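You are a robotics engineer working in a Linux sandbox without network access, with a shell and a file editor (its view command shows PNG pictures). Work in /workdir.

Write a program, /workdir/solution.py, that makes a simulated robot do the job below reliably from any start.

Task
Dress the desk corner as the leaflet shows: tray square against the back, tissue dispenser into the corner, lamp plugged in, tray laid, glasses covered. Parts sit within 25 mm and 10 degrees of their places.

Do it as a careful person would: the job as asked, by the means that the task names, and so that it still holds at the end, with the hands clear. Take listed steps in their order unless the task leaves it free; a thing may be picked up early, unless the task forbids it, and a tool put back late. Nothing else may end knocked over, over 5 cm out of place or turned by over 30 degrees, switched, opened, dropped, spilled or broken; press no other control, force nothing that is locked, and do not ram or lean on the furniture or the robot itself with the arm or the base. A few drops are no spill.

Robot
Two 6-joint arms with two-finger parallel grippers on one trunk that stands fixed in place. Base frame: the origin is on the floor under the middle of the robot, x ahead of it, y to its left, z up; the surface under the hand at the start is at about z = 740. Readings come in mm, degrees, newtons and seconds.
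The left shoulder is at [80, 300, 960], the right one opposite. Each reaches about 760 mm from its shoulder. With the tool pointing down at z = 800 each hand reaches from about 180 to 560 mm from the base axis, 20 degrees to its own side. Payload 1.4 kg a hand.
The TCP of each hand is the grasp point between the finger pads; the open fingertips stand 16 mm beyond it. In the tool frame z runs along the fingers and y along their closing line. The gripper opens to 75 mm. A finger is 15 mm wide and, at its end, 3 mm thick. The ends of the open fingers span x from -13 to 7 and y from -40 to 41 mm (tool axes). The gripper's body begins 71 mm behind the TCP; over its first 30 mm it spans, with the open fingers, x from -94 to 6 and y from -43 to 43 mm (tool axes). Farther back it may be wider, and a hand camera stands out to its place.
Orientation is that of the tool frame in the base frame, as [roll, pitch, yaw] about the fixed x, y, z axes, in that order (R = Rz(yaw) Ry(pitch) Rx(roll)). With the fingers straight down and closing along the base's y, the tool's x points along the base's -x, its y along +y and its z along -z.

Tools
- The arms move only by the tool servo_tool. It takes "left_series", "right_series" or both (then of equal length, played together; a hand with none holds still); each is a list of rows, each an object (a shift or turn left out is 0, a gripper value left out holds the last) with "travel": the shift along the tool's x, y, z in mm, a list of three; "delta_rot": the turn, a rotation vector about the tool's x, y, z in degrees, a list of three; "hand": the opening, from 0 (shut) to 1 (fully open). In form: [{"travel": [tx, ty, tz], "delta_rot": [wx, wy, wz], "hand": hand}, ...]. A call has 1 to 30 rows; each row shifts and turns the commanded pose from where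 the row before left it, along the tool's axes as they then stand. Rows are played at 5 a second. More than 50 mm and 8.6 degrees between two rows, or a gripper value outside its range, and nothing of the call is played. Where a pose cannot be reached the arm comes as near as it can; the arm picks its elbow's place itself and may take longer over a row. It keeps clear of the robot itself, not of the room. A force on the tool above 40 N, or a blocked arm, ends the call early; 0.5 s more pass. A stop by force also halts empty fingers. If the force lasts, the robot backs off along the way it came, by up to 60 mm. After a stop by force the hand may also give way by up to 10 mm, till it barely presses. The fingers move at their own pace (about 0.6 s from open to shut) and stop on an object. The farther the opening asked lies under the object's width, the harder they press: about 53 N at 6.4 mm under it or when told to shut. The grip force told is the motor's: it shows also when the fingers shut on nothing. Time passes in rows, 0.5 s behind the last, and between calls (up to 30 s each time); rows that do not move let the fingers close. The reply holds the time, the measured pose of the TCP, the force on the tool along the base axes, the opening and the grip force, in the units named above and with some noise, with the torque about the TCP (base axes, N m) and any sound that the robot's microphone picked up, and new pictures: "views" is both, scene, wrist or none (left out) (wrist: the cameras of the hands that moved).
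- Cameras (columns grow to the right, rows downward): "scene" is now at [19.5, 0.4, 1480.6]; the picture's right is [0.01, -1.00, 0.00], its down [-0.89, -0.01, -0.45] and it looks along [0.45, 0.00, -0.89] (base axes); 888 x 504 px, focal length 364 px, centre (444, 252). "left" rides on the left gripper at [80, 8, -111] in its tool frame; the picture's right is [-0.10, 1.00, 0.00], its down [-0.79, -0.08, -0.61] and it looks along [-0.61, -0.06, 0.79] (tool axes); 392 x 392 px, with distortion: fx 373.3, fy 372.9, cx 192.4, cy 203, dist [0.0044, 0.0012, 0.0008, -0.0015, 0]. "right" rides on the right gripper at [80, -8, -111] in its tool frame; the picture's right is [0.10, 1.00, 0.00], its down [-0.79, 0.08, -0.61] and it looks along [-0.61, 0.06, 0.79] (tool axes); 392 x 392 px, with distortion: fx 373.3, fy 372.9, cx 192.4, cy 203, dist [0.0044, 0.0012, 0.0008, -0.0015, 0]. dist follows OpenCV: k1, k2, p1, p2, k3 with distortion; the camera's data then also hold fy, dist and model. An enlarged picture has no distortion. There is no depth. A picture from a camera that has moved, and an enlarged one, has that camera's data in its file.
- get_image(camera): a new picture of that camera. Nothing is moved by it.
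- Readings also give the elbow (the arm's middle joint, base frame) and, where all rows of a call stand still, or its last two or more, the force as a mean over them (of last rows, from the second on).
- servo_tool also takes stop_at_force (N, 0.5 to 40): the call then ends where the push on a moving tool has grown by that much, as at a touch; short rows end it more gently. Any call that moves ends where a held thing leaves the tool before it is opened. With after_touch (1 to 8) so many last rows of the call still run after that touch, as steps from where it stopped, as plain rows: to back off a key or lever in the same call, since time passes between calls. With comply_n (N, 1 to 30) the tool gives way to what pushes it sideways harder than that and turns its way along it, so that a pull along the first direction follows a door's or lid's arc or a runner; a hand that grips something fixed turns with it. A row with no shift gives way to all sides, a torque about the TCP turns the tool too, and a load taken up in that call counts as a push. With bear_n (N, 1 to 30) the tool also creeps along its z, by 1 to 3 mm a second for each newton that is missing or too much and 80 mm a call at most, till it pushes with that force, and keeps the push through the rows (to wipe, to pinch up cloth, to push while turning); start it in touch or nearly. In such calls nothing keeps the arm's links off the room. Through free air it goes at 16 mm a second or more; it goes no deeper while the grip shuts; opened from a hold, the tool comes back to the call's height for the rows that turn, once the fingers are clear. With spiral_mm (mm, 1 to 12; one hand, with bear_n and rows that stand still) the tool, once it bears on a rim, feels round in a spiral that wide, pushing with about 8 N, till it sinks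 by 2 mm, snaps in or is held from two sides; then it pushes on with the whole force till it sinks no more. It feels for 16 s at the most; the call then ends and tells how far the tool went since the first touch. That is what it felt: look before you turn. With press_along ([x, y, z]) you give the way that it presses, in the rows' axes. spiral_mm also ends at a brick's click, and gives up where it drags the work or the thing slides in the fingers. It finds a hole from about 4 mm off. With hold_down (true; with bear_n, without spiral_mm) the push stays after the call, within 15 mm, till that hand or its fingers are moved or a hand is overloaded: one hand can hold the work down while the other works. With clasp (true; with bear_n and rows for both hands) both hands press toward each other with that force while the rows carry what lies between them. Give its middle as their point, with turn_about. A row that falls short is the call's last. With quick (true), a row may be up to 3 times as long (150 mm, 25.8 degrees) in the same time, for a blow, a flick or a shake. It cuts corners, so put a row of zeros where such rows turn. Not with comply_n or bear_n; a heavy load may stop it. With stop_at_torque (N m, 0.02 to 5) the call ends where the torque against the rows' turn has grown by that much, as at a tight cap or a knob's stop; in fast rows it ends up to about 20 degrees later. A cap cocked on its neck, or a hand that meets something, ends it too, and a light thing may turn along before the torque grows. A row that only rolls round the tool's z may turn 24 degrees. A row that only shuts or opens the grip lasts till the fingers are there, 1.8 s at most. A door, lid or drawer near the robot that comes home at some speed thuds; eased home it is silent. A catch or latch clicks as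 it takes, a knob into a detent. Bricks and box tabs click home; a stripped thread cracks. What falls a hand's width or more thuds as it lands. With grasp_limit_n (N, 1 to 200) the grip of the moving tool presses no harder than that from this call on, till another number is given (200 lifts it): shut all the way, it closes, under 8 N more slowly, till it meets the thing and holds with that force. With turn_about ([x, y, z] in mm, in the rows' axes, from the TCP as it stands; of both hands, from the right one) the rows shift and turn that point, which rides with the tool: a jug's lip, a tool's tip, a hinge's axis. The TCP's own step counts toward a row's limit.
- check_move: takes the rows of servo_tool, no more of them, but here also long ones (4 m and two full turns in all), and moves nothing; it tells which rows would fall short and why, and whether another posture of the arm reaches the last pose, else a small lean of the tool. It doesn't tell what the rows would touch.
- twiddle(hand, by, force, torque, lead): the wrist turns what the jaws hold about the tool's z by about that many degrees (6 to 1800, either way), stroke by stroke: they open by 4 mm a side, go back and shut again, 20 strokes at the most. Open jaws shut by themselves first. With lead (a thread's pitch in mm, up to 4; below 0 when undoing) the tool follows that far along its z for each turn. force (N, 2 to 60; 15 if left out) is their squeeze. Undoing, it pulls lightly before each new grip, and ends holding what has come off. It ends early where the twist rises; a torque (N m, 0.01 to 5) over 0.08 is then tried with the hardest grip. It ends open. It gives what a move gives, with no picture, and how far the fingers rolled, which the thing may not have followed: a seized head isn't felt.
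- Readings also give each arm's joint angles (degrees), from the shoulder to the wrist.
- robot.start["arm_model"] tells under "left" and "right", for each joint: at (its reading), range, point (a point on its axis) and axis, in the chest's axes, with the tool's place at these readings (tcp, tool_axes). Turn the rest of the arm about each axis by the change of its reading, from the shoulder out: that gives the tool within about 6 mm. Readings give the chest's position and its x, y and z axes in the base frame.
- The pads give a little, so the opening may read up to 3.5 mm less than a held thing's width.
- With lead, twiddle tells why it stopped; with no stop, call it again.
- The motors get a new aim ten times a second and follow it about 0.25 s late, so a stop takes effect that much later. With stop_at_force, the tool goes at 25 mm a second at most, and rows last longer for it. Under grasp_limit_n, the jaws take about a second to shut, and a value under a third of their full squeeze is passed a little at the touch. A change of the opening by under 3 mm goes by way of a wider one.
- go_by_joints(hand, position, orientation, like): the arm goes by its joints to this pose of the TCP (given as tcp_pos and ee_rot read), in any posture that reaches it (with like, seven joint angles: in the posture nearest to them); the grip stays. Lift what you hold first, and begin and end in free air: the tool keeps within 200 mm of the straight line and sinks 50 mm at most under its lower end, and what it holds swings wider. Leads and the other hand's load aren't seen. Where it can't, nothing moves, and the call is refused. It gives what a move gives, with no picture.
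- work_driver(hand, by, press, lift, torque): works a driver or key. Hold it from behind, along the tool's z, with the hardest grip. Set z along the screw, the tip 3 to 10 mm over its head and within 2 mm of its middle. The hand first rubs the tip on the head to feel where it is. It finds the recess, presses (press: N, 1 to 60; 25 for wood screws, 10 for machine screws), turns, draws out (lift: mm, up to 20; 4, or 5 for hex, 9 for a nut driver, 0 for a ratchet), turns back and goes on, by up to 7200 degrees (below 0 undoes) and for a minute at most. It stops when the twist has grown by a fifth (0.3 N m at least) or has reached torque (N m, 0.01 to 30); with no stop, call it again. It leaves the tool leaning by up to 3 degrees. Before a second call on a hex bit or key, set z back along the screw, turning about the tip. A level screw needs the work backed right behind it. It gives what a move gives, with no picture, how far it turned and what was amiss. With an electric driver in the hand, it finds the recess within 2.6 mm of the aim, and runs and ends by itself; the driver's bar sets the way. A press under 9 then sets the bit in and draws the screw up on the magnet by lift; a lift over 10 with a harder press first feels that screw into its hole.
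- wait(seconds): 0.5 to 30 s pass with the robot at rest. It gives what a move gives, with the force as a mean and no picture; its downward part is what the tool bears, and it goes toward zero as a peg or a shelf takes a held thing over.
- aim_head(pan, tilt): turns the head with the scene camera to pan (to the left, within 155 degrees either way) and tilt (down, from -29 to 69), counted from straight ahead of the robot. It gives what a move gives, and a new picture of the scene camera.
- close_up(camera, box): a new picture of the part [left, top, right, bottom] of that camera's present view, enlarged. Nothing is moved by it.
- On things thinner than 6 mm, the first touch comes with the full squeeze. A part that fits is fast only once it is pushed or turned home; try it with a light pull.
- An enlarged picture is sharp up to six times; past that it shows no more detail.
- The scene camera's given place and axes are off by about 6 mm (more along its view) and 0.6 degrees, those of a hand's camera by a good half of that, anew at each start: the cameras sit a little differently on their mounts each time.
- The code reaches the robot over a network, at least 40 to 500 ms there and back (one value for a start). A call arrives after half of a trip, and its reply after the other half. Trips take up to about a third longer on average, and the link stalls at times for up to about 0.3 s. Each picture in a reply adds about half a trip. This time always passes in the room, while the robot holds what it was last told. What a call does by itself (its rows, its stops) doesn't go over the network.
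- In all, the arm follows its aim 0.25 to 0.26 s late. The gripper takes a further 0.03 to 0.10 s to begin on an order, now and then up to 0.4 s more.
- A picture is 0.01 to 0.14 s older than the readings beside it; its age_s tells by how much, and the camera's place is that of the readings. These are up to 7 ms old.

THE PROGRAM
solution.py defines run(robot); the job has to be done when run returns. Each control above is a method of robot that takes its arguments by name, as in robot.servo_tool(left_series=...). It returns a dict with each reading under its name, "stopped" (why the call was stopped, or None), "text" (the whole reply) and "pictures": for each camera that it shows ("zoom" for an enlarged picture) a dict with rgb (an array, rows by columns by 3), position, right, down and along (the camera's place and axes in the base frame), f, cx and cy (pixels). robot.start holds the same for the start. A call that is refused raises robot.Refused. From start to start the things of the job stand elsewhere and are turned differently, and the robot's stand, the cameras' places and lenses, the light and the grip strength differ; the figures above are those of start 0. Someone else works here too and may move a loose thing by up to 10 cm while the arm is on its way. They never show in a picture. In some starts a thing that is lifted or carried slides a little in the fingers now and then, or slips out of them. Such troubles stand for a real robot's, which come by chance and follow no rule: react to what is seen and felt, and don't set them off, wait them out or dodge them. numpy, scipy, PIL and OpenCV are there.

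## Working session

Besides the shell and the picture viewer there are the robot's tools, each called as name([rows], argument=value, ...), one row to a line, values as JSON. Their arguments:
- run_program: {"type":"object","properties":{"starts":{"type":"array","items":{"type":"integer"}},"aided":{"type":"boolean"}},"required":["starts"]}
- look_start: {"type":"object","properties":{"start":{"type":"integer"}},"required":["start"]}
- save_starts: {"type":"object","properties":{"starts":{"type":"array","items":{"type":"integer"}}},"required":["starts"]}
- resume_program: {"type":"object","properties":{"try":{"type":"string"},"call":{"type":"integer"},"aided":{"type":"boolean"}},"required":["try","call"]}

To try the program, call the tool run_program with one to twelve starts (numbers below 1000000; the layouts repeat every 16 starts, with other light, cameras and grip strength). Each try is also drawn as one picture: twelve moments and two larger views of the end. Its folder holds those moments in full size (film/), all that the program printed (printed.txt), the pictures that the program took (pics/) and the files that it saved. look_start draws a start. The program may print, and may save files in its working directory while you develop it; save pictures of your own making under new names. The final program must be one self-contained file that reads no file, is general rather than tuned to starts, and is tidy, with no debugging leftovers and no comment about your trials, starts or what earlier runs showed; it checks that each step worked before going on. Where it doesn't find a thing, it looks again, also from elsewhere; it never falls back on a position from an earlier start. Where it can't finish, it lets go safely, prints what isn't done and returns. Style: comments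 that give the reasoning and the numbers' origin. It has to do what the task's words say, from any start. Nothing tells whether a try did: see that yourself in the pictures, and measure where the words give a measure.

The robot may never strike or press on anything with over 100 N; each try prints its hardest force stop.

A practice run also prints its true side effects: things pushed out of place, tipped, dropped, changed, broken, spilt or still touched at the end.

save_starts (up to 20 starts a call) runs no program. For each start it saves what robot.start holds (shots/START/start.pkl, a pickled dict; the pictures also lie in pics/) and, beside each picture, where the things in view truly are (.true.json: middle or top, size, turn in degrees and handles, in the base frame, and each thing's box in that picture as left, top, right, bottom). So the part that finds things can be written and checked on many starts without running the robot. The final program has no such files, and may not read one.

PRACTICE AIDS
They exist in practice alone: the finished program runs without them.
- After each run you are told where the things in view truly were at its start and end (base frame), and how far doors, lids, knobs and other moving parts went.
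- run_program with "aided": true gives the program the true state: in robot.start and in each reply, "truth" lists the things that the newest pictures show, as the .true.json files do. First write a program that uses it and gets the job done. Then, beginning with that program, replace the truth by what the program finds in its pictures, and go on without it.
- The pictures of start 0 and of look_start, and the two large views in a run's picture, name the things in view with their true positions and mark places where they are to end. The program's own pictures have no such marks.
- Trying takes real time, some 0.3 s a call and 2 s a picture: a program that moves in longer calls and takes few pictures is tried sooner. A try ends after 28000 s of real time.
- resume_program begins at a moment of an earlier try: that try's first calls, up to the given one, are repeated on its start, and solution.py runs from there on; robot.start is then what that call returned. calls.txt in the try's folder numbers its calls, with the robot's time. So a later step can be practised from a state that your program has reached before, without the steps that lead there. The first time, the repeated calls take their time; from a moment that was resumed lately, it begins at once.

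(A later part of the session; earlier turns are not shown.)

run_program(starts=[55,56,57,58,59,60,61,62,63,64,65,66], aided=true)

```text
start 55: the program ran to its end; ended at 741 s after 380 calls; force stops 0; side effects: none; picture: runs/054_start55/film.png
truly, at the start (base frame, mm): guest tray middle [461.0, -4.0, 749.0], turned -86.0 degrees; tissue dispenser middle [410.0, 266.0, 769.0], turned -6.0 degrees; mini water bottle middle [422.0, -263.0, 808.0], turned -46.0 degrees; small tumbler middle [572.0, -278.0, 781.0], turned -147.0 degrees; glass cover middle [320.0, -305.0, 748.0], turned -116.0 degrees; mini water bottle middle [450.0, -479.0, 808.0], turned -89.0 degrees; small tumbler middle [464.0, -402.0, 781.0], turned -76.0 degrees; glass cover middle [315.0, -436.0, 748.0], turned 176.0 degrees; television handset middle [456.0, 549.0, 749.0], turned -76.0 degrees; plug-in lamp middle [337.0, 451.0, 771.0], turned -90.0 degrees
truly, at the end (base frame, mm): guest tray middle [476.0, -9.0, 749.0], turned -90.0 degrees; tissue dispenser middle [496.0, 326.0, 769.0], turned 0.0 degrees; mini water bottle middle [546.0, 95.0, 812.0], turned -16.0 degrees; small tumbler middle [430.0, -116.0, 785.0], turned -162.0 degrees; glass cover middle [429.0, -116.0, 820.0], turned -106.0 degrees; mini water bottle middle [547.0, -116.0, 812.0], turned -29.0 degrees; small tumbler middle [430.0, 94.0, 785.0], turned -12.0 degrees; glass cover middle [429.0, 93.0, 820.0], turned -86.0 degrees; television handset middle [461.0, -8.0, 753.0], turned -90.0 degrees; plug-in lamp middle [588.0, -10.0, 825.0], turned -90.0 degrees
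The desk corner is dressed.
calls 380 cpu 63

start 56: the program ran to its end; ended at 1012 s after 437 calls; force stops 0; side effects: none; picture: runs/054_start56/film.png
truly, at the start (base frame, mm): guest tray middle [403.0, 30.0, 749.0], turned 83.0 degrees; tissue dispenser middle [363.0, 349.0, 769.0], turned -3.0 degrees; mini water bottle middle [540.0, -239.0, 808.0], turned -99.0 degrees; small tumbler middle [370.0, -202.0, 781.0], turned -115.0 degrees; glass cover middle [381.0, -328.0, 748.0], turned -81.0 degrees; mini water bottle middle [490.0, -321.0, 808.0], turned -152.0 degrees; small tumbler middle [549.0, -430.0, 781.0], turned -10.0 degrees; glass cover middle [399.0, -421.0, 748.0], turned -4.0 degrees; television handset middle [410.0, 529.0, 749.0], turned 65.0 degrees; plug-in lamp middle [241.0, 492.0, 771.0], turned -90.0 degrees
truly, at the end (base frame, mm): guest tray middle [427.0, 39.0, 749.0], turned 90.0 degrees; tissue dispenser middle [446.0, 375.0, 769.0], turned 0.0 degrees; mini water bottle middle [497.0, -65.0, 812.0], turned -99.0 degrees; small tumbler middle [381.0, -65.0, 785.0], turned -55.0 degrees; glass cover middle [383.0, 147.0, 820.0], turned -170.0 degrees; mini water bottle middle [498.0, 143.0, 812.0], turned -107.0 degrees; small tumbler middle [383.0, 148.0, 785.0], turned 62.0 degrees; glass cover middle [381.0, -66.0, 820.0], turned 71.0 degrees; television handset middle [410.0, 40.0, 753.0], turned -90.0 degrees; plug-in lamp middle [537.0, 40.0, 825.0], turned -90.0 degrees
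the remote is not where it was
The desk corner is dressed.
calls 437 cpu 70

start 57: the program ran to its end; ended at 1161 s after 520 calls; force stops 0; side effects: none; picture: runs/054_start57/film.png
truly, at the start (base frame, mm): guest tray middle [328.0, 58.0, 749.0], turned 8.0 degrees; tissue dispenser middle [312.0, 349.0, 769.0], turned 38.0 degrees; mini water bottle middle [283.0, -262.0, 808.0], turned -1.0 degrees; small tumbler middle [365.0, -261.0, 781.0], turned 97.0 degrees; glass cover middle [300.0, -172.0, 748.0], turned -126.0 degrees; mini water bottle middle [408.0, -149.0, 808.0], turned 120.0 degrees; small tumbler middle [257.0, -397.0, 781.0], turned -66.0 degrees; glass cover middle [210.0, -306.0, 748.0], turned -177.0 degrees; television handset middle [431.0, 547.0, 749.0], turned 102.0 degrees; plug-in lamp middle [242.0, 578.0, 771.0], turned -108.0 degrees; leaflet middle [691.0, -256.0, 873.0], turned -86.0 degrees
truly, at the end (base frame, mm): guest tray middle [376.0, 92.0, 749.0], turned 90.0 degrees; tissue dispenser middle [396.0, 425.0, 769.0], turned 0.0 degrees; mini water bottle middle [448.0, -15.0, 812.0], turned -31.0 degrees; small tumbler middle [333.0, 197.0, 785.0], turned 142.0 degrees; glass cover middle [331.0, -13.0, 820.0], turned -96.0 degrees; mini water bottle middle [448.0, 194.0, 812.0], turned 150.0 degrees; small tumbler middle [331.0, -13.0, 785.0], turned 40.0 degrees; glass cover middle [334.0, 197.0, 820.0], turned 5.0 degrees; television handset middle [359.0, 91.0, 753.0], turned -90.0 degrees; plug-in lamp middle [487.0, 90.0, 825.0], turned -90.0 degrees
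the fingers met something on the way to the tissue dispenser
The desk corner is dressed.
calls 520 cpu 85

start 58: the program ran to its end; ended at 939 s after 439 calls; force stops 0; side effects: none; picture: runs/054_start58/film.png
truly, at the start (base frame, mm): guest tray middle [412.0, 54.0, 749.0], turned -93.0 degrees; tissue dispenser middle [367.0, 330.0, 769.0], turned 172.0 degrees; mini water bottle middle [485.0, -287.0, 808.0], turned -25.0 degrees; small tumbler middle [519.0, -420.0, 781.0], turned -9.0 degrees; glass cover middle [257.0, -202.0, 748.0], turned 139.0 degrees; mini water bottle middle [381.0, -426.0, 808.0], turned -75.0 degrees; small tumbler middle [294.0, -431.0, 781.0], turned 17.0 degrees; glass cover middle [358.0, -249.0, 748.0], turned -179.0 degrees; television handset middle [550.0, 539.0, 749.0], turned 88.0 degrees; plug-in lamp middle [338.0, 495.0, 771.0], turned -52.0 degrees
truly, at the end (base frame, mm): guest tray middle [427.0, 43.0, 749.0], turned -90.0 degrees; tissue dispenser middle [446.0, 376.0, 769.0], turned 180.0 degrees; mini water bottle middle [499.0, -65.0, 812.0], turned -26.0 degrees; small tumbler middle [382.0, 148.0, 785.0], turned 66.0 degrees; glass cover middle [382.0, 148.0, 820.0], turned 35.0 degrees; mini water bottle middle [497.0, 146.0, 812.0], turned -17.0 degrees; small tumbler middle [381.0, -64.0, 785.0], turned 111.0 degrees; glass cover middle [380.0, -63.0, 820.0], turned -149.0 degrees; television handset middle [410.0, 41.0, 753.0], turned -90.0 degrees; plug-in lamp middle [538.0, 40.0, 825.0], turned -90.0 degrees
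The desk corner is dressed.
calls 439 cpu 76

start 59: the program ran to its end; ended at 1071 s after 470 calls; force stops 0; side effects: none; picture: runs/054_start59/film.png
truly, at the start (base frame, mm): guest tray middle [327.0, -9.0, 749.0], turned -97.0 degrees; tissue dispenser middle [384.0, 288.0, 769.0], turned 151.0 degrees; mini water bottle middle [451.0, -437.0, 808.0], turned 155.0 degrees; small tumbler middle [349.0, -280.0, 781.0], turned 135.0 degrees; glass cover middle [222.0, -265.0, 748.0], turned 8.0 degrees; mini water bottle middle [581.0, -150.0, 808.0], turned 110.0 degrees; small tumbler middle [355.0, -446.0, 781.0], turned -109.0 degrees; glass cover middle [259.0, -374.0, 748.0], turned 153.0 degrees; television handset middle [463.0, 493.0, 749.0], turned 76.0 degrees; plug-in lamp middle [219.0, 463.0, 771.0], turned -116.0 degrees
truly, at the end (base frame, mm): guest tray middle [376.0, -20.0, 749.0], turned -90.0 degrees; tissue dispenser middle [396.0, 325.0, 769.0], turned 180.0 degrees; mini water bottle middle [448.0, 96.0, 812.0], turned -160.0 degrees; small tumbler middle [329.0, -115.0, 785.0], turned -178.0 degrees; glass cover middle [328.0, -116.0, 820.0], turned 23.0 degrees; mini water bottle middle [448.0, -116.0, 812.0], turned 140.0 degrees; small tumbler middle [333.0, 100.0, 785.0], turned -18.0 degrees; glass cover middle [332.0, 99.0, 820.0], turned -41.0 degrees; television handset middle [361.0, -10.0, 753.0], turned -90.0 degrees; plug-in lamp middle [488.0, -10.0, 825.0], turned -89.0 degrees
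the tumbler is not where it was
The desk corner is dressed.
calls 470 cpu 73

start 60: the program ran to its end; ended at 1371 s after 461 calls; force stops 0; side effects: none; picture: runs/054_start60/film.png
truly, at the start (base frame, mm): guest tray middle [413.0, -7.0, 749.0], turned -96.0 degrees; tissue dispenser middle [394.0, 272.0, 769.0], turned -10.0 degrees; mini water bottle middle [489.0, -287.0, 808.0], turned 166.0 degrees; small tumbler middle [474.0, -362.0, 781.0], turned 5.0 degrees; glass cover middle [367.0, -246.0, 748.0], turned 9.0 degrees; mini water bottle middle [442.0, -434.0, 808.0], turned -83.0 degrees; small tumbler middle [280.0, -456.0, 781.0], turned 41.0 degrees; glass cover middle [369.0, -339.0, 748.0], turned -75.0 degrees; television handset middle [509.0, 489.0, 749.0], turned -46.0 degrees; plug-in lamp middle [270.0, 421.0, 771.0], turned -58.0 degrees
truly, at the end (base frame, mm): guest tray middle [426.0, -12.0, 749.0], turned -90.0 degrees; tissue dispenser middle [446.0, 325.0, 769.0], turned 0.0 degrees; mini water bottle middle [499.0, 96.0, 812.0], turned 150.0 degrees; small tumbler middle [382.0, 94.0, 785.0], turned 94.0 degrees; glass cover middle [380.0, -117.0, 820.0], turned 95.0 degrees; mini water bottle middle [499.0, -114.0, 812.0], turned -115.0 degrees; small tumbler middle [380.0, -117.0, 785.0], turned 100.0 degrees; glass cover middle [381.0, 93.0, 820.0], turned 11.0 degrees; television handset middle [409.0, -10.0, 753.0], turned -91.0 degrees; plug-in lamp middle [537.0, -11.0, 825.0], turned -89.0 degrees
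the cover is not where it was
The desk corner is dressed.
calls 461 cpu 161

start 61: the program ran to its end; ended at 961 s after 467 calls; force stops 0; side effects: none; picture: runs/054_start61/film.png
truly, at the start (base frame, mm): guest tray middle [327.0, 69.0, 749.0], turned -95.0 degrees; tissue dispenser middle [368.0, 365.0, 769.0], turned -12.0 degrees; mini water bottle middle [426.0, -165.0, 808.0], turned -67.0 degrees; small tumbler middle [291.0, -353.0, 781.0], turned 57.0 degrees; glass cover middle [253.0, -173.0, 748.0], turned 26.0 degrees; mini water bottle middle [393.0, -256.0, 808.0], turned 119.0 degrees; small tumbler middle [486.0, -249.0, 781.0], turned -92.0 degrees; glass cover middle [225.0, -264.0, 748.0], turned -90.0 degrees; television handset middle [577.0, 601.0, 749.0], turned -169.0 degrees; plug-in lamp middle [355.0, 612.0, 771.0], turned -89.0 degrees; leaflet middle [692.0, -260.0, 873.0], turned -82.0 degrees
truly, at the end (base frame, mm): guest tray middle [373.0, 86.0, 749.0], turned -91.0 degrees; tissue dispenser middle [395.0, 426.0, 769.0], turned 0.0 degrees; mini water bottle middle [449.0, 195.0, 812.0], turned -36.0 degrees; small tumbler middle [331.0, -14.0, 785.0], turned 136.0 degrees; glass cover middle [329.0, 194.0, 820.0], turned 70.0 degrees; mini water bottle middle [449.0, -15.0, 812.0], turned 104.0 degrees; small tumbler middle [330.0, 194.0, 785.0], turned -47.0 degrees; glass cover middle [331.0, -14.0, 820.0], turned -29.0 degrees; television handset middle [359.0, 91.0, 753.0], turned -90.0 degrees; plug-in lamp middle [488.0, 90.0, 825.0], turned -91.0 degrees
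the tray is not where it was
the right arm stopped: stopped in row 16 (right hand): the held thing left the tool; the commanded pose is now the measured one
The desk corner is dressed.
calls 467 cpu 81

start 62: the program ran to its end; ended at 2086 s after 769 calls; force stops 0; side effects: hk glass broken; picture: runs/054_start62/film.png
truly, at the start (base frame, mm): guest tray middle [347.0, -18.0, 749.0], turned -97.0 degrees; tissue dispenser middle [381.0, 260.0, 769.0], turned 6.0 degrees; mini water bottle middle [495.0, -464.0, 808.0], turned -78.0 degrees; small tumbler middle [430.0, -274.0, 781.0], turned 136.0 degrees; glass cover middle [238.0, -294.0, 748.0], turned -61.0 degrees; mini water bottle middle [398.0, -464.0, 808.0], turned -66.0 degrees; small tumbler middle [275.0, -543.0, 781.0], turned -47.0 degrees; glass cover middle [338.0, -352.0, 748.0], turned -75.0 degrees; television handset middle [462.0, 454.0, 749.0], turned -160.0 degrees; plug-in lamp middle [202.0, 417.0, 771.0], turned -106.0 degrees; leaflet middle [669.0, -390.0, 873.0], turned -88.0 degrees
truly, at the end (base frame, mm): guest tray middle [376.0, -61.0, 749.0], turned -90.0 degrees; tissue dispenser middle [396.0, 276.0, 769.0], turned 0.0 degrees; mini water bottle middle [445.0, -166.0, 812.0], turned -63.0 degrees; small tumbler middle [328.0, 44.0, 785.0], turned -179.0 degrees; glass cover middle [238.0, -294.0, 748.0], turned -61.0 degrees; mini water bottle middle [446.0, 43.0, 812.0], turned -36.0 degrees; glass cover middle [338.0, -352.0, 748.0], turned -75.0 degrees; television handset middle [358.0, -58.0, 753.0], turned -90.0 degrees; plug-in lamp middle [488.0, -60.0, 825.0], turned -90.0 degrees
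the tumbler is not where it was
the right arm stopped: stopped in row 17 (right hand): the held thing left the tool; the commanded pose is now the measured one
the right tumbler can't be found
the right tumbler can't be found
the right tumbler can't be found
the right tumbler can't be found
the right tumbler can't be found
the right tumbler can't be found
the right tumbler can't be found
the right tumbler can't be found
the right tumbler can't be found
the right tumbler can't be found
Not done: the right tumbler, the left cover, the right cover
calls 769 cpu 217

start 63: the program ran to its end; ended at 930 s after 403 calls; force stops 0; side effects: none; picture: runs/054_start63/film.png
truly, at the start (base frame, mm): guest tray middle [441.0, 1.0, 749.0], turned 91.0 degrees; tissue dispenser middle [428.0, 278.0, 769.0], turned -176.0 degrees; mini water bottle middle [541.0, -280.0, 808.0], turned -20.0 degrees; small tumbler middle [404.0, -518.0, 781.0], turned -113.0 degrees; glass cover middle [351.0, -252.0, 748.0], turned -92.0 degrees; mini water bottle middle [449.0, -408.0, 808.0], turned -8.0 degrees; small tumbler middle [443.0, -266.0, 781.0], turned -171.0 degrees; glass cover middle [322.0, -333.0, 748.0], turned 4.0 degrees; television handset middle [512.0, 483.0, 749.0], turned -109.0 degrees; plug-in lamp middle [330.0, 453.0, 771.0], turned -91.0 degrees
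truly, at the end (base frame, mm): guest tray middle [476.0, -8.0, 749.0], turned 90.0 degrees; tissue dispenser middle [496.0, 326.0, 769.0], turned 180.0 degrees; mini water bottle middle [547.0, -117.0, 812.0], turned -35.0 degrees; small tumbler middle [431.0, 95.0, 785.0], turned -38.0 degrees; glass cover middle [426.0, -116.0, 820.0], turned -78.0 degrees; mini water bottle middle [547.0, 97.0, 812.0], turned 52.0 degrees; small tumbler middle [429.0, -116.0, 785.0], turned -156.0 degrees; glass cover middle [432.0, 94.0, 820.0], turned -131.0 degrees; television handset middle [461.0, -9.0, 753.0], turned -90.0 degrees; plug-in lamp middle [588.0, -10.0, 825.0], turned -89.0 degrees
The desk corner is dressed.
calls 403 cpu 64

start 64: the program ran to its end; ended at 888 s after 446 calls; force stops 0; side effects: none; picture: runs/054_start64/film.png
truly, at the start (base frame, mm): guest tray middle [341.0, -30.0, 749.0], turned -98.0 degrees; tissue dispenser middle [357.0, 266.0, 769.0], turned -20.0 degrees; mini water bottle middle [403.0, -491.0, 808.0], turned 53.0 degrees; small tumbler middle [394.0, -308.0, 781.0], turned 101.0 degrees; glass cover middle [225.0, -278.0, 748.0], turned 73.0 degrees; mini water bottle middle [516.0, -370.0, 808.0], turned 84.0 degrees; small tumbler middle [257.0, -481.0, 781.0], turned -46.0 degrees; glass cover middle [234.0, -375.0, 748.0], turned 99.0 degrees; television handset middle [337.0, 576.0, 749.0], turned 86.0 degrees; plug-in lamp middle [289.0, 449.0, 771.0], turned -121.0 degrees
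truly, at the end (base frame, mm): guest tray middle [376.0, -5.0, 749.0], turned -90.0 degrees; tissue dispenser middle [396.0, 326.0, 769.0], turned 0.0 degrees; mini water bottle middle [448.0, 96.0, 812.0], turned 113.0 degrees; small tumbler middle [331.0, 95.0, 785.0], turned 160.0 degrees; glass cover middle [329.0, -117.0, 820.0], turned 146.0 degrees; mini water bottle middle [446.0, -116.0, 812.0], turned 82.0 degrees; small tumbler middle [328.0, -116.0, 785.0], turned 74.0 degrees; glass cover middle [331.0, 94.0, 820.0], turned -61.0 degrees; television handset middle [359.0, -9.0, 753.0], turned -90.0 degrees; plug-in lamp middle [488.0, -10.0, 825.0], turned -91.0 degrees
the remote is not where it was
The desk corner is dressed.
calls 446 cpu 68

start 65: the program ran to its end; ended at 898 s after 428 calls; force stops 0; side effects: none; picture: runs/054_start65/film.png
truly, at the start (base frame, mm): guest tray middle [329.0, 82.0, 749.0], turned 77.0 degrees; tissue dispenser middle [328.0, 354.0, 769.0], turned 174.0 degrees; mini water bottle middle [547.0, -167.0, 808.0], turned -162.0 degrees; small tumbler middle [484.0, -360.0, 781.0], turned -23.0 degrees; glass cover middle [264.0, -205.0, 748.0], turned 120.0 degrees; mini water bottle middle [456.0, -213.0, 808.0], turned 37.0 degrees; small tumbler middle [358.0, -207.0, 781.0], turned -69.0 degrees; glass cover middle [347.0, -339.0, 748.0], turned 10.0 degrees; plug-in lamp middle [321.0, 588.0, 771.0], turned -122.0 degrees; leaflet middle [730.0, -298.0, 873.0], turned -91.0 degrees
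truly, at the end (base frame, mm): guest tray middle [376.0, 95.0, 749.0], turned 90.0 degrees; tissue dispenser middle [396.0, 426.0, 769.0], turned -180.0 degrees; mini water bottle middle [447.0, -13.0, 812.0], turned 138.0 degrees; small tumbler middle [329.0, -14.0, 785.0], turned 68.0 degrees; glass cover middle [333.0, 200.0, 820.0], turned 14.0 degrees; mini water bottle middle [447.0, 195.0, 812.0], turned 67.0 degrees; small tumbler middle [333.0, 200.0, 785.0], turned -24.0 degrees; glass cover middle [328.0, -15.0, 820.0], turned 85.0 degrees; television handset middle [359.0, 91.0, 753.0], turned -90.0 degrees; plug-in lamp middle [488.0, 90.0, 825.0], turned -89.0 degrees
The desk corner is dressed.
calls 428 cpu 75

start 66: the program ran to its end; ended at 788 s after 414 calls; force stops 0; side effects: none; picture: runs/054_start66/film.png
truly, at the start (base frame, mm): guest tray middle [475.0, -84.0, 749.0], turned -90.0 degrees; tissue dispenser middle [414.0, 235.0, 769.0], turned -4.0 degrees; mini water bottle middle [505.0, -332.0, 808.0], turned -167.0 degrees; small tumbler middle [605.0, -335.0, 781.0], turned 15.0 degrees; glass cover middle [341.0, -356.0, 748.0], turned -116.0 degrees; mini water bottle middle [527.0, -410.0, 808.0], turned 176.0 degrees; small tumbler middle [416.0, -456.0, 781.0], turned 76.0 degrees; glass cover middle [321.0, -480.0, 748.0], turned -172.0 degrees; television handset middle [421.0, 514.0, 749.0], turned -59.0 degrees; plug-in lamp middle [421.0, 354.0, 771.0], turned -92.0 degrees
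truly, at the end (base frame, mm): guest tray middle [476.0, -62.0, 749.0], turned -90.0 degrees; tissue dispenser middle [492.0, 276.0, 769.0], turned 0.0 degrees; mini water bottle middle [548.0, 46.0, 812.0], turned -107.0 degrees; small tumbler middle [433.0, -165.0, 785.0], turned -31.0 degrees; glass cover middle [430.0, 45.0, 820.0], turned -56.0 degrees; mini water bottle middle [548.0, -165.0, 812.0], turned -170.0 degrees; small tumbler middle [431.0, 45.0, 785.0], turned 165.0 degrees; glass cover middle [432.0, -166.0, 820.0], turned -127.0 degrees; television handset middle [460.0, -60.0, 753.0], turned -90.0 degrees; plug-in lamp middle [587.0, -60.0, 825.0], turned -90.0 degrees
The desk corner is dressed.
calls 414 cpu 68
```

```bash
cd /workdir && ls && wc -l src/*.py && ls runs 2>/dev/null | tail -5; ls -d */ | head -50
```

```text
data
pics
runs
shots
solution.py
src
start0
tmp
   193 src/a_geometry.py
   300 src/b_vision.py
   263 src/c_things.py
   124 src/d_kinematics.py
   252 src/e_arm.py
   298 src/f_desk.py
   217 src/g_plan.py
   553 src/h_task.py
  2200 total
054_start62
054_start63
054_start64
054_start65
054_start66
data/
pics/
runs/
shots/
src/
start0/
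tmp/
```

```bash
cd /workdir && cat src/h_task.py
```

```text
# ---------------------------------------------------------------------------
# The job
# ---------------------------------------------------------------------------
class Step:
    """A place on the leaflet, in the corner's frame, and the things that can fill it."""

    def __init__(self, name, things, corner, x, y, z, on=None):
        self.name, self.things, self.home, self.on = name, things, corner.T @ shift(x, y, z), on
        self.rounds, self.tries, self.accepted = 0, 0, False  # rounds: moves of any kind; tries: those into the place
        for thing in things:
            thing.homes.append(self.home)

    def goal(self):
        under = self.on and self.on.filled_by(1)
        return shift(*(under.T - self.on.home)[:2, 3]) @ self.home if under else self.home

    def filled_by(self, share):
        """The thing that sits here within this share of the task's 25 mm and 10 degrees."""
        for thing in self.things:
            if thing.T is not None:
                off = inv(self.goal()) @ thing.T
                turned = abs(wrap(yaw_of(off), thing.period)) if thing.period else 0
                if norm(off[:3, 3]) < share * thing.allowance and max(turned, tilt_of(off)) < share * 10 * DEG:
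                    return thing
        return None

    def done(self):
        """Well inside the limits is wanted; once it was, or after three tries, inside them will do."""
        thing = self.filled_by(0.85 if self.accepted or self.tries >= 3 else 0.4)
        self.accepted = thing is not None and (thing.snapped or not isinstance(thing, Lamp))
        return self.accepted


class Plug:
    """The held lamp at the socket; a depth counts from where the pins' tips meet the socket's face."""

    def __init__(self, arm, home):
        self.arm, self.home = arm, home

    def at(self, depth):
        return self.home @ shift(min(depth, Lamp.PINS) - Lamp.PINS)

    def hand_at(self, depth, offsets=np.eye(4)):
        return self.at(depth) @ offsets @ inv(self.arm.hold)

    @property
    def depth(self):
        return apply(inv(self.at(0)) @ self.arm.held.T, Lamp.TIPS)[0] - Lamp.TIPS[0]

    def press(self, force, depth):
        self.arm.carry(self.at(depth), 1.5, force * self.home[:3, 0] + Lamp.weight * UP, Lamp.TIPS)
        print("DEV tips", apply(inv(self.at(0)) @ self.arm.held.T, Lamp.TIPS) - Lamp.TIPS, force, _terr(self.arm.held))

    def enters(self):
        """Under a light push the pins go in by 7 mm or so, where they meet the contacts."""
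        for force in (2.5, 5, 8):
            self.press(force, max(self.depth, 0))
        return self.depth > 4.5

    def feels_for_holes(self):
        """Slide the tips over the face in a spiral, wider upward where the sight is less sure."""
        self.press(3, self.depth)
        t = np.linspace(0, 1, 60)
        offsets = shift(0, 4 * t * np.sin(7 * math.pi * t), 6 * t * np.cos(7 * math.pi * t))
        self.arm.follow(self.arm.postures(self.hand_at(self.depth, offsets), 2)[0], 2)
        return self.enters()

    def rock(self):
        """Keep up the push and circle by 1.5 degrees about the tips, which frees pins that jam askew."""
        t = np.linspace(0, 1, 40)
        swell = 1.5 * DEG * np.sin(math.pi * t)
        turns = turn(1, swell * np.cos(4 * math.pi * t)) @ turn(2, swell * np.sin(4 * math.pi * t))
        poses = self.hand_at(self.depth + 1, shift(*Lamp.TIPS) @ turns @ shift(*-Lamp.TIPS))
        self.arm.follow(self.arm.postures(poses, 2)[0], GENTLE)


class Job:
    def __init__(self, robot):
        self.robot, self.desk = robot, Desk(robot)
        self.arms, self.steps, self.finished = [Arm(robot, side) for side in SIDES], [], False
        self.looks_left, self.chance = 120, np.random.default_rng(0)  # for seeking lost things

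    def list_steps(self):
        """The leaflet's steps in its order; the places were measured on its plan of the desk."""
        desk, corner, floor = self.desk, self.desk.corner, Tray.FLOOR
        sides = (("left", 105), ("right", -105))
        glasses = [Step(f"the {side} tumbler", desk.tumblers, corner, -180, y, floor) for side, y in sides]
        self.steps = [Step("the tray", [desk.tray], corner, -133.5, 0, 0),
                      Step("the tissue dispenser", [desk.dispenser], corner, -114, 336, 0),
                      Step("the lamp", [desk.lamp], corner, -23.5, 0, 53.5),
                      *[Step(f"the {side} bottle", desk.bottles, corner, -64, y, floor) for side, y in sides],
                      Step("the remote", [desk.remote], corner, -149, 0, floor), *glasses,
                      *[Step(f"the {side} cover", desk.covers, corner, -180, y, floor + Cover.SEAT, glass)
                        for (side, y), glass in zip(sides, glasses)]]

    # -- getting about ------------------------------------------------------
    def go(self, arm, T):
        self.park(*[other for other in self.arms if other is not arm])
        arm.follow(plan_route(arm, T, self.desk.solids(arm.held)), STEADY if arm.held else BRISK)

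    def park(self, *arms):
        for arm in arms:
            if not arm.is_parked:
                goal = tool_at(arm.side, arm.parked) @ arm.error(arm.parked)
                arm.follow(plan_route(arm, goal, self.desk.solids(arm.held)), BRISK)
                arm.reset_aim(arm.parked)

    def look(self, arm, wanted=None):
        """Glance with the hand camera; unless a board hides it, the wanted thing has to be where expected."""
        view, sightings = self.desk.glance(arm)
        if wanted in sightings and sightings[wanted].gone:
            wanted.lose()
            self.desk.seek([view], [wanted], 5)
            raise Trouble(f"the {wanted.name} is not where it was")
        view.doubt = np.array([2, 2, 2, 0.3 * DEG, 0.3 * DEG, 0.3 * DEG])  # how well hand views agree
        return view

    def vantages(self, arm, radii, turns, cants):
        """Poses high over the desk, from which the hand camera looks down."""
        choices = grid(range(-60, 61, 20), radii, (950, 1010), turns, (-15, 0, 15, 30), cants)
        if self.desk.leaflet.T is None:  # it is the one thing that stands this high, at the back of the desk
            choices = choices[choices[:, 1] <= 330]
        poses = from_polar(arm.side, choices * (DEG, 1, 1, DEG, DEG, DEG))
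        poses = poses[joints_for(arm.side, poses)[1] > 0]
        q, slack = arm.postures(poses)
        return poses[(slack > 4 * DEG) & (arm.clearance(q, OPEN, self.desk.solids()) > 30)]

    def shown_from(self, arm, poses, points):
        """For each pose, how well the hand camera would show each point between and above the fingers."""
        shown, hulls = [], self.desk.hulls()
        for camera in poses @ arm.mount:
            right, down, ahead = apply(inv(camera), points).T
            seen = (np.abs(right) < 0.42 * ahead) & (down > -0.45 * ahead) & (down < 0.02 * ahead)
            seen[seen] = in_sight(camera[:3, 3], points[seen], hulls, -3)
            shown.append(seen * np.minimum(420 / norm(points - camera[:3, 3]), 1) ** 5)  # farther off, they blur
        return np.array(shown)

    def tour(self, points, worth, count):
        """Bring a hand, look after look, to where it shows most of the points' present worth."""
        # Only a hand that is turned or canted brings its camera far enough to see down behind the boards.
        poses = [self.vantages(arm, (230, 300, 400, 470, 530), (-100, -60, 0, 60, 100), (-25, 0, 25))
                 for arm in self.arms]
        shown = np.vstack([self.shown_from(arm, own, points) for arm, own in zip(self.arms, poses)])
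        options = [(arm, T) for arm, own in zip(self.arms, poses) for T in own]
        shown *= self.chance.uniform(0.6, 1, (len(shown), 1))  # so that no tour repeats one that was in vain
        eyes, unseen = (np.vstack(poses) @ self.arms[0].mount)[:, :3, 3], np.ones(len(points))
        for _ in range(count):
            k = (shown @ (worth * unseen) * [1 if arm.is_parked else 1.5 for arm, _ in options]).argmax()
            unseen *= 1 - 0.9 * shown[k]
            shown *= np.minimum(norm(eyes - eyes[k]) / 100, 1)[:, None]  # a look from near by would tell little new
            self.go(*options[k])
            yield options[k][0]

    def get_bearings(self, arm, marks):
        """Learn the arm's errors from three far-apart views of these points of known things."""
        poses = self.vantages(arm, (250, 330, 410), (-50, 0, 50), [0])
        merit, q = np.sqrt(self.shown_from(arm, poses, marks).sum(1)), arm.postures(poses)[0]
        for _ in range(3):
            k = merit.argmax()
            self.go(arm, poses[k])
            self.look(arm)
            merit *= np.minimum(norm(q - q[k]) / (70 * DEG), 1)

    def find_corner_by_hand(self):
        """Without the head camera: spot the socket, then learn both arms' errors and its true place together.

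        The corner is taken to be where it was spotted, and each arm's foot to be off instead.  As
        the feet stand where they should on the whole, their mean error is then the corner's.
        """
        desk = self.desk
        sockets = grid(range(400, 801, 50), range(-300, 401, 50), [DESK_Z + 85])
        for first in self.tour(sockets, np.exp(-(norm(sockets - sockets.mean(0)) / 250) ** 2), 8):
            desk.spot_corner(first)
            if desk.corner.T is not None:
                break
        else:
            raise Trouble("the socket is not in sight")
        arms = sorted(self.arms, key=lambda arm: arm is not first)
        first.loosen_foot(np.array([30, 30, 3 * DEG]))
        arms[1].loosen_foot(FOOT_SIZES)
        self.look(first)
        for count in (1, 2):
            self.get_bearings(arms[count - 1], apply(desk.corner.T, Corner.samples[:, :3]))
            back = inv(twist(np.mean([twist_of(arm.foot_error) for arm in arms[:count]], 0)))
            desk.corner.T = back @ desk.corner.T
            for arm in arms[:count]:
                arm.foot_error = back @ arm.foot_error
            print("DEV corner", desk.corner.T[:3, 3], yaw_of(desk.corner.T) / DEG, twist_of(back)[[0, 1, 5]] * (1, 1, 57))

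    def hunt(self, wanted, looks=24):
        """Look for things with the hand cameras, first where they were and where the head camera can't see.

        One picture shows little and may deceive, so all are judged together till they bear out each thing.
        """
        desk, views = self.desk, []
        places = np.vstack([desk.places(30, 20) + z * UP for z in (15, 110)])
        odds = np.where(in_sight(HEAD, places, desk.hulls()) & (desk.scene_pose is not None), 0.03, 1)
        for thing in wanted:
            if thing.lost_at is not None:  # it may have been moved by 100 mm
                odds *= 1 + 30 * np.exp(-(norm((places - thing.lost_at)[:, :2]) / 100) ** 2)
        behind = apply(inv(desk.corner.T), places)[:, 0]
        if desk.leaflet in wanted:  # it stands farther back than the board, the others seldom do
            odds = 1.0 * (behind > 50)
        else:
            odds *= np.exp(-np.maximum(behind, 0) / 100)
        worth = odds.copy()
        for arm in self.tour(places, worth, min(looks, self.looks_left)):
            self.looks_left -= 1
            views.append(self.look(arm))
            wanted = desk.seek(views, wanted, 5)
            if not wanted:
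                return
            if any(thing.T is None for thing in wanted):
                worth[:] = odds
            else:
                worth[:] = gaps([solid for t in wanted for solid in t.solids_at(t.T)], places[:, None], 0) < 20

    def inspect(self, things):
        """See with the hand cameras whether these things are where they are believed to be."""
        for thing in things:
            thing.doubt = max(thing.doubt, 2)
        tops = [apply(thing.T, thing.skin[thing.skin[:, 2] == thing.skin[:, 2].max()]) for thing in things]
        points, owners = np.vstack(tops), np.repeat(things, [len(top) for top in tops])
        worth, misses = np.concatenate([np.full(len(top), 1 / len(top)) for top in tops]), Counter()
        for arm in self.tour(points, worth, 2 + len(things)):
            for thing, sighting in self.desk.glance(arm)[1].items():
                misses[thing] += thing in things and sighting.gone and sighting.visible > 0.4
                if misses[thing] >= 2:  # from one side the light may deceive
                    thing.lose()
            worth *= [thing.T is not None and thing.doubt > 1 for thing in owners]
            if not worth.any():
                return

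    # -- taking and leaving -------------------------------------------------
    def take(self, arm, thing, grasp, turned=0.0):
        swing, arm.grasp = turn(2, turned) @ grasp.swing, grasp
        in_thing = swing @ grasp.T
        arm.grip(grasp.opening)
        T = thing.T @ in_thing
        self.go(arm, plan_approach(arm, T, apply(T, PINCH), self.desk.solids(thing)))
        self.look(arm, thing)
        # A second look from close by, with the fingers not yet round it.
        T = thing.T @ in_thing
        arm.reach(between(arm.T, T, 3)[1])
        self.look(arm, thing)
        T = thing.T @ in_thing
        arm.reach(T, 8)
        arm.settle(T)
        miss = twist_of(inv(arm.T) @ T)
        if norm(miss[:3]) > 5:
            raise Trouble(f"the fingers met something on the way to the {thing.name}")
        arm.grip(0 if grasp.opening > grasp.size else OPEN, thing.squeeze)
        print("DEV took", thing.name, arm.width, miss[:3])
        if not grasp.fits(arm.width):
            raise Trouble(f"the {thing.name} was not caught")
        # The pads centre it and square it; what is left of the miss lies in their plane.
        thing.T = thing.T @ swing
        arm.held = thing
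        arm.hold = arm.first_hold = twist(miss * (1, 0, 1, 0, 1, 0)) @ inv(grasp.T)

    def leave(self, arm, T):
        """Let go of the load, which rests in the pose T, and draw back."""
        thing, grasp = arm.held, arm.grasp
        arm.relax()
        arm.held, thing.T, thing.doubt = None, T, 3
        arm.grip(grasp.opening)
        arm.reach(plan_approach(arm, arm.T, apply(arm.T, PINCH), self.desk.solids(thing)), 10)
        self.look(arm)

    def stand(self, arm, height):
        self.leave(arm, standing(*arm.held.T[:2, 3], height, yaw_of(arm.held.T)))

    def lower(self, arm, place, height):
        """From this height over the place, bring the load down till it rests there."""
        above = shift(0, 0, height) @ place
        arm.carry(above)
        arm.settle(above @ inv(arm.hold))
        arm.carry(place, 3)
        arm.carry(place, push=-1.5 * UP)
        print("DEV put", arm.held.name, twist_of(inv(place) @ arm.held.T) * (1, 1, 1, 57, 57, 57))
        if arm.held.T[2, 3] - place[2, 3] > 4:  # it may only have sunk in the fingers
            self.look(arm)
        return arm.held.T[2, 3] - place[2, 3] < 5

    def set_down(self, arm, place):
        self.go(arm, shift(0, 0, LIFT) @ place @ inv(arm.hold))
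        self.look(arm)
        if not self.lower(arm, place, 7):
            self.desk.uneven.append(place)
            raise Trouble(f"something lies under the {arm.held.name}")

    def transfer(self, move, step=None):
        arm, thing, desk = move.arm, move.thing, self.desk
        print("DEV move", arm.side, thing.name, round(move.cost, 1), move.place[:3, 3], move.final, thing.grasps.index(move.grasp))
        self.take(arm, thing, move.grasp, move.take_turn)
        taken = thing.T
        arm.carry(shift(0, 0, LIFT) @ taken, 8)
        self.look(arm)
        if norm(apply(arm.hold @ inv(arm.first_hold), PINCH) - PINCH) > 14:
            self.lower(arm, taken, 2)  # having slid so far down in the fingers, it would be lost on the way
            return self.stand(arm, taken[2, 3])
        if move.final:
            step.tries += 1
        if move.final and thing is desk.lamp:
            return self.insert_pins(arm, step.goal())
        if move.final and step.on:
            return self.cover(arm, move.place, step)
        if move.final and thing is desk.dispenser:
            # It comes down clear of both boards and is then slid against them.
            into_corner = desk.corner.T[:3, :3] @ (1, 1, 0)
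            self.set_down(arm, shift(*-14 * into_corner) @ move.place)
            arm.carry(move.place, 3, 0.7 * into_corner)
            arm.carry(move.place, push=2.5 * into_corner - UP)
        else:
            self.set_down(arm, move.place)
        self.stand(arm, move.place[2, 3])

    def insert_pins(self, arm, home):
        """Line the lamp's pins up by sight and feed them in till the socket holds it."""
        plug = Plug(arm, home)
        self.go(arm, plug.hand_at(-45))
        self.look(arm)
        for _ in range(3):
            for gap in (14, 5):
                arm.carry(plug.at(-gap))
                self.look(arm)
            arm.settle(plug.hand_at(-3), 0.5)
            self.look(arm)
            plug.press(0, 0)
            if plug.enters() or plug.feels_for_holes():
                break
        else:
            raise Trouble("the lamp's pins did not find their holes")
        for force in (12, 15):  # more would bend this leaning hand's soft wrist away
            if force == 12 or plug.depth < 8:
                self.attempt(plug.press, force, plug.depth + 1)
        plug.press(0, plug.depth)
        self.leave(arm, plug.at(Lamp.PINS if arm.held.snapped else plug.depth))

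    def press_home(self, step):
        """Take the lamp anew with a nearly level hand, and rock it in until it is heard to snap."""
        lamp, solids = self.desk.lamp, self.desk.solids(self.desk.lamp)
        arm = min(self.arms, key=lambda arm: grasp_costs(arm, lamp, [lamp.LEVEL], lamp.T[None], solids)[0].min())
        self.take(arm, lamp, lamp.LEVEL)
        self.look(arm)
        plug = Plug(arm, step.goal())
        for force in (8, 12, 14, 16, 18, 20, 22):  # the contacts give way at 14 to 18 N
            if not lamp.snapped:
                plug.press(force, plug.depth + 1)
            if not lamp.snapped and force >= 12:
                plug.rock()
        plug.press(0, plug.depth)
        self.leave(arm, plug.at(Lamp.PINS if lamp.snapped else plug.depth))

    def cover(self, arm, place, step):
        """The cover has 2.5 mm of play on the glass, so it is lined up by sight from just above."""
        def seat():
            return shift(*(step.goal() - place)[:3, 3]) @ place

        self.go(arm, shift(0, 0, LIFT) @ seat() @ inv(arm.hold))
        self.look(arm)
        for _ in range(3):
            arm.carry(shift(0, 0, 24) @ seat())
            self.look(arm)
            arm.settle(shift(0, 0, 22) @ seat() @ inv(arm.hold))
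            self.look(arm)
            if self.lower(arm, seat(), 20):
                return self.stand(arm, place[2, 3])
        raise Trouble("the cover does not go over the glass")

    def boxes_in(self, solids, thing):
        """Whether these solids would touch the thing, or leave no good grasp of it."""
        gap = gaps(solids, apply(thing.T[None], thing.skin), 0)[0]
        if not 10 < gap < FAR:
            return gap < FAR
        now, then = [min(take_costs(arm, thing, self.desk.solids(thing) + more)[0].min() for arm in self.arms)
                     for more in ([], solids)]
        return then > now + 4

    def move_aside(self, thing, keep_out=()):
        wanted = [solid for step in self.steps[1:] if thing not in step.things
                  for solid in step.things[0].solids_at(step.home)]
        move = plan_move(self.desk, self.arms, thing, [], [*keep_out, *wanted])
        if move is None:
            raise Trouble(f"the {thing.name} is in the way and can't be moved")
        self.transfer(move)

    def slide_tray(self, step):
        desk, tray = self.desk, self.desk.tray
        way, blockers = plan_slide(desk)
        if blockers:
            return self.move_aside(blockers[0], [Tray.bulk.at(T) for T in way])
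        options = []
        for arm in self.arms:
            costs = grasp_costs(arm, tray, tray.grasps, way, desk.solids(tray))[0]
            for grasp, cost in zip(tray.grasps, costs.T):
                count = np.r_[cost, np.inf].argmax()  # how far along the way this grasp can follow
                if count > 3:
                    from_front = apply(inv(desk.corner.T) @ way[-1] @ grasp.T, PINCH)[0] < -240
                    merit = count + (4 + 2 * from_front) * (count == len(way)) - cost[0] - cost[:count].mean()
                    options.append((merit, arm, grasp, count))
        if not options:
            raise Trouble("no rim of the tray can be reached")
        _, arm, grasp, count = max(options, key=lambda option: option[0])
        print("DEV slide", arm.side, count, tray.grasps.index(grasp), grasp.T[:3, 3])
        self.take(arm, tray, grasp)
        moved = np.cumsum(np.r_[0, norm(np.diff(apply(way, tray.skin), axis=0)).max(1)])[:count]
        for leg in np.unique(moved // 50):  # after each 50 mm, see how it has slewed in the grip
            place = way[:count][moved // 50 == leg][-1]
            arm.carry(place, 8, Tray.DRAG * unit((place - tray.T)[:3, 3]), np.zeros(3))
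            self.look(arm)
            print("DEV tray", (tray.T - place)[:2, 3], twist_of(inv(arm.T) @ tray.T @ inv(arm.hold))[2:] * (1, 57, 57, 57), _terr(tray))
        if count == len(way):
            step.tries += 1
            arm.carry(way[-1], push=4.5 * desk.corner.T[:3, 0], point=np.zeros(3))  # the board squares it
            print("DEV tray", (tray.T - place)[:2, 3], _terr(tray))
        self.stand(arm, DESK_Z)

    # -- the whole ------------------------------------------------------------
    def work_on(self, step):
        desk = self.desk
        placed = [other.filled_by(0.85) for other in self.steps if other is not step]
        things = [thing for thing in step.things if thing not in placed]
        if all(thing.T is None for thing in things):
            raise Trouble(f"{step.name} can't be found")
        if things[0] is desk.tray:
            return self.slide_tray(step)
        if things[0] is desk.lamp and step.filled_by(1):
            return self.press_home(step)
        goal = step.goal()
        for other in desk.known(desk.corner, desk.leaflet, desk.tray, *placed):
            if other not in things and self.boxes_in(things[0].solids_at(goal), other):
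                return self.move_aside(other)
        goals = [goal, goal @ turn(2, math.pi)] if things[0].period == math.pi else [goal]
        moves = [plan_move(desk, self.arms, thing, goals) for thing in things if thing.T is not None]
        move = min(filter(None, moves), key=lambda move: move.cost, default=None)
        if move is None:
            raise Trouble(f"no way was found to bring {step.name}")
        self.transfer(move, step)

    def put_away(self, arm):
        """Stand the load at the nearest free place that the grasp allows."""
        thing = arm.held
        if not thing.lifted:
            return self.stand(arm, DESK_Z)
        if thing is self.desk.lamp and norm((thing.T - thing.homes[0])[:3, 3]) < 30:  # its pins may be in the socket
            plug = Plug(arm, thing.homes[0])
            if plug.depth < 8:
                arm.carry(plug.at(-14))
            if plug.depth >= 8:  # the socket holds it
                return self.leave(arm, plug.at(plug.depth))
        self.attempt(arm.carry, shift(0, 0, 20) @ thing.T)
        places, costs = stopovers(self.desk, thing, [])
        more, turns = grasp_costs(arm, thing, [arm.grasp], places, self.desk.solids(thing), 30 * DEG)
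        k = (costs + more[:, 0]).argmin()
        self.set_down(arm, places[k] @ turn(2, turns[k, 0]))
        self.stand(arm, places[k, 2, 3])

    def let_down(self, arm):
        """The last resort: straight down till the load bears on something; there it is given up."""
        drop = arm.held.T[2, 3] - DESK_Z
        arm.forget_load()
        arm.reach(shift(0, 0, -drop) @ arm.T, GENTLE, stop_at_force=8)

    def draw_back(self, arm):
        if not arm.is_parked:
            arm.relax()
            arm.grip(arm.grasp.opening if arm.grasp else OPEN)
            arm.reach(plan_approach(arm, arm.T, apply(arm.T, PINCH), self.desk.solids()), 10)

    def attempt(self, action, *arguments):
        """Returns whether the action went through."""
        try:
            action(*arguments)
            return True
        except (Trouble, self.robot.Refused) as trouble:
            print(trouble)
            return False

    def recover(self):
        """Empty the hands and draw them back from whatever they were at."""
        for arm in self.arms:
            clear = False
            arm.mishaps[arm.grasp] += not arm.is_parked
            for way_out in (self.put_away, self.put_away, self.let_down):
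                if arm.held and not arm.grasp.fits(arm.width):
                    arm.forget_load()
                if arm.held:
                    clear = self.attempt(way_out, arm) and way_out == self.put_away
            if not clear:
                self.attempt(self.draw_back, arm)

    def prepare(self):
        for arm in self.arms:  # the hands start over a desk of which nothing is known, so they rise before they swing
            arm.follow(np.linspace(arm.q, np.r_[arm.q[0], arm.parked[1:]], 12), BRISK)
            arm.reset_aim(arm.parked)
            arm.calibrate_mount()
        if "head pan, tilt" in self.robot.start:  # else the scene camera is one far off in the room
            self.desk.find_corner()
        if self.desk.corner.T is None:
            self.find_corner_by_hand()
        self.list_steps()

    def survey(self, things):
        """Look over the desk; without the head camera, over these things only."""
        self.park(*self.arms)
        if self.desk.scene_pose is not None:
            self.desk.survey()
        elif things:
            self.inspect(things)
            self.park(*self.arms)

    def open_steps(self):
        return [step for step in self.steps if not step.done()]

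    def next_move(self):
        """Look over the desk and make one move toward the first step that isn't done."""
        desk = self.desk
        loose = desk.known(desk.corner, desk.leaflet)
        self.survey([thing for thing in loose if thing.doubt > 1 or not self.open_steps()])
        steps = self.open_steps()
        self.finished = not steps or steps[0].rounds >= 10
        if not self.finished:
            steps[0].rounds += 1
            if desk.missing():  # all of them, lest a load is set on one
                self.hunt(desk.missing())
            self.work_on(steps[0])

    def work(self):
        desk = self.desk
        for arm in self.arms if desk.scene_pose is not None else ():
            marks = np.vstack([apply(thing.T, thing.skin[::3]) for thing in desk.known(desk.leaflet)])
            if not self.attempt(self.get_bearings, arm, marks):
                self.recover()
        if desk.leaflet.T is None and not self.attempt(self.hunt, [desk.leaflet], 10):
            self.recover()
        troubles = 0
        while not self.finished and troubles < 20:
            if not self.attempt(self.next_move):
                troubles += 1
                self.recover()


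def run(robot):
    job = Job(robot)
    if not job.attempt(job.prepare):
        print("Not done: the whole job")
        return
    job.work()
    left = [step.name for step in job.open_steps()]
    print("Not done: " + ", ".join(left) if left else "The desk corner is dressed.")
```

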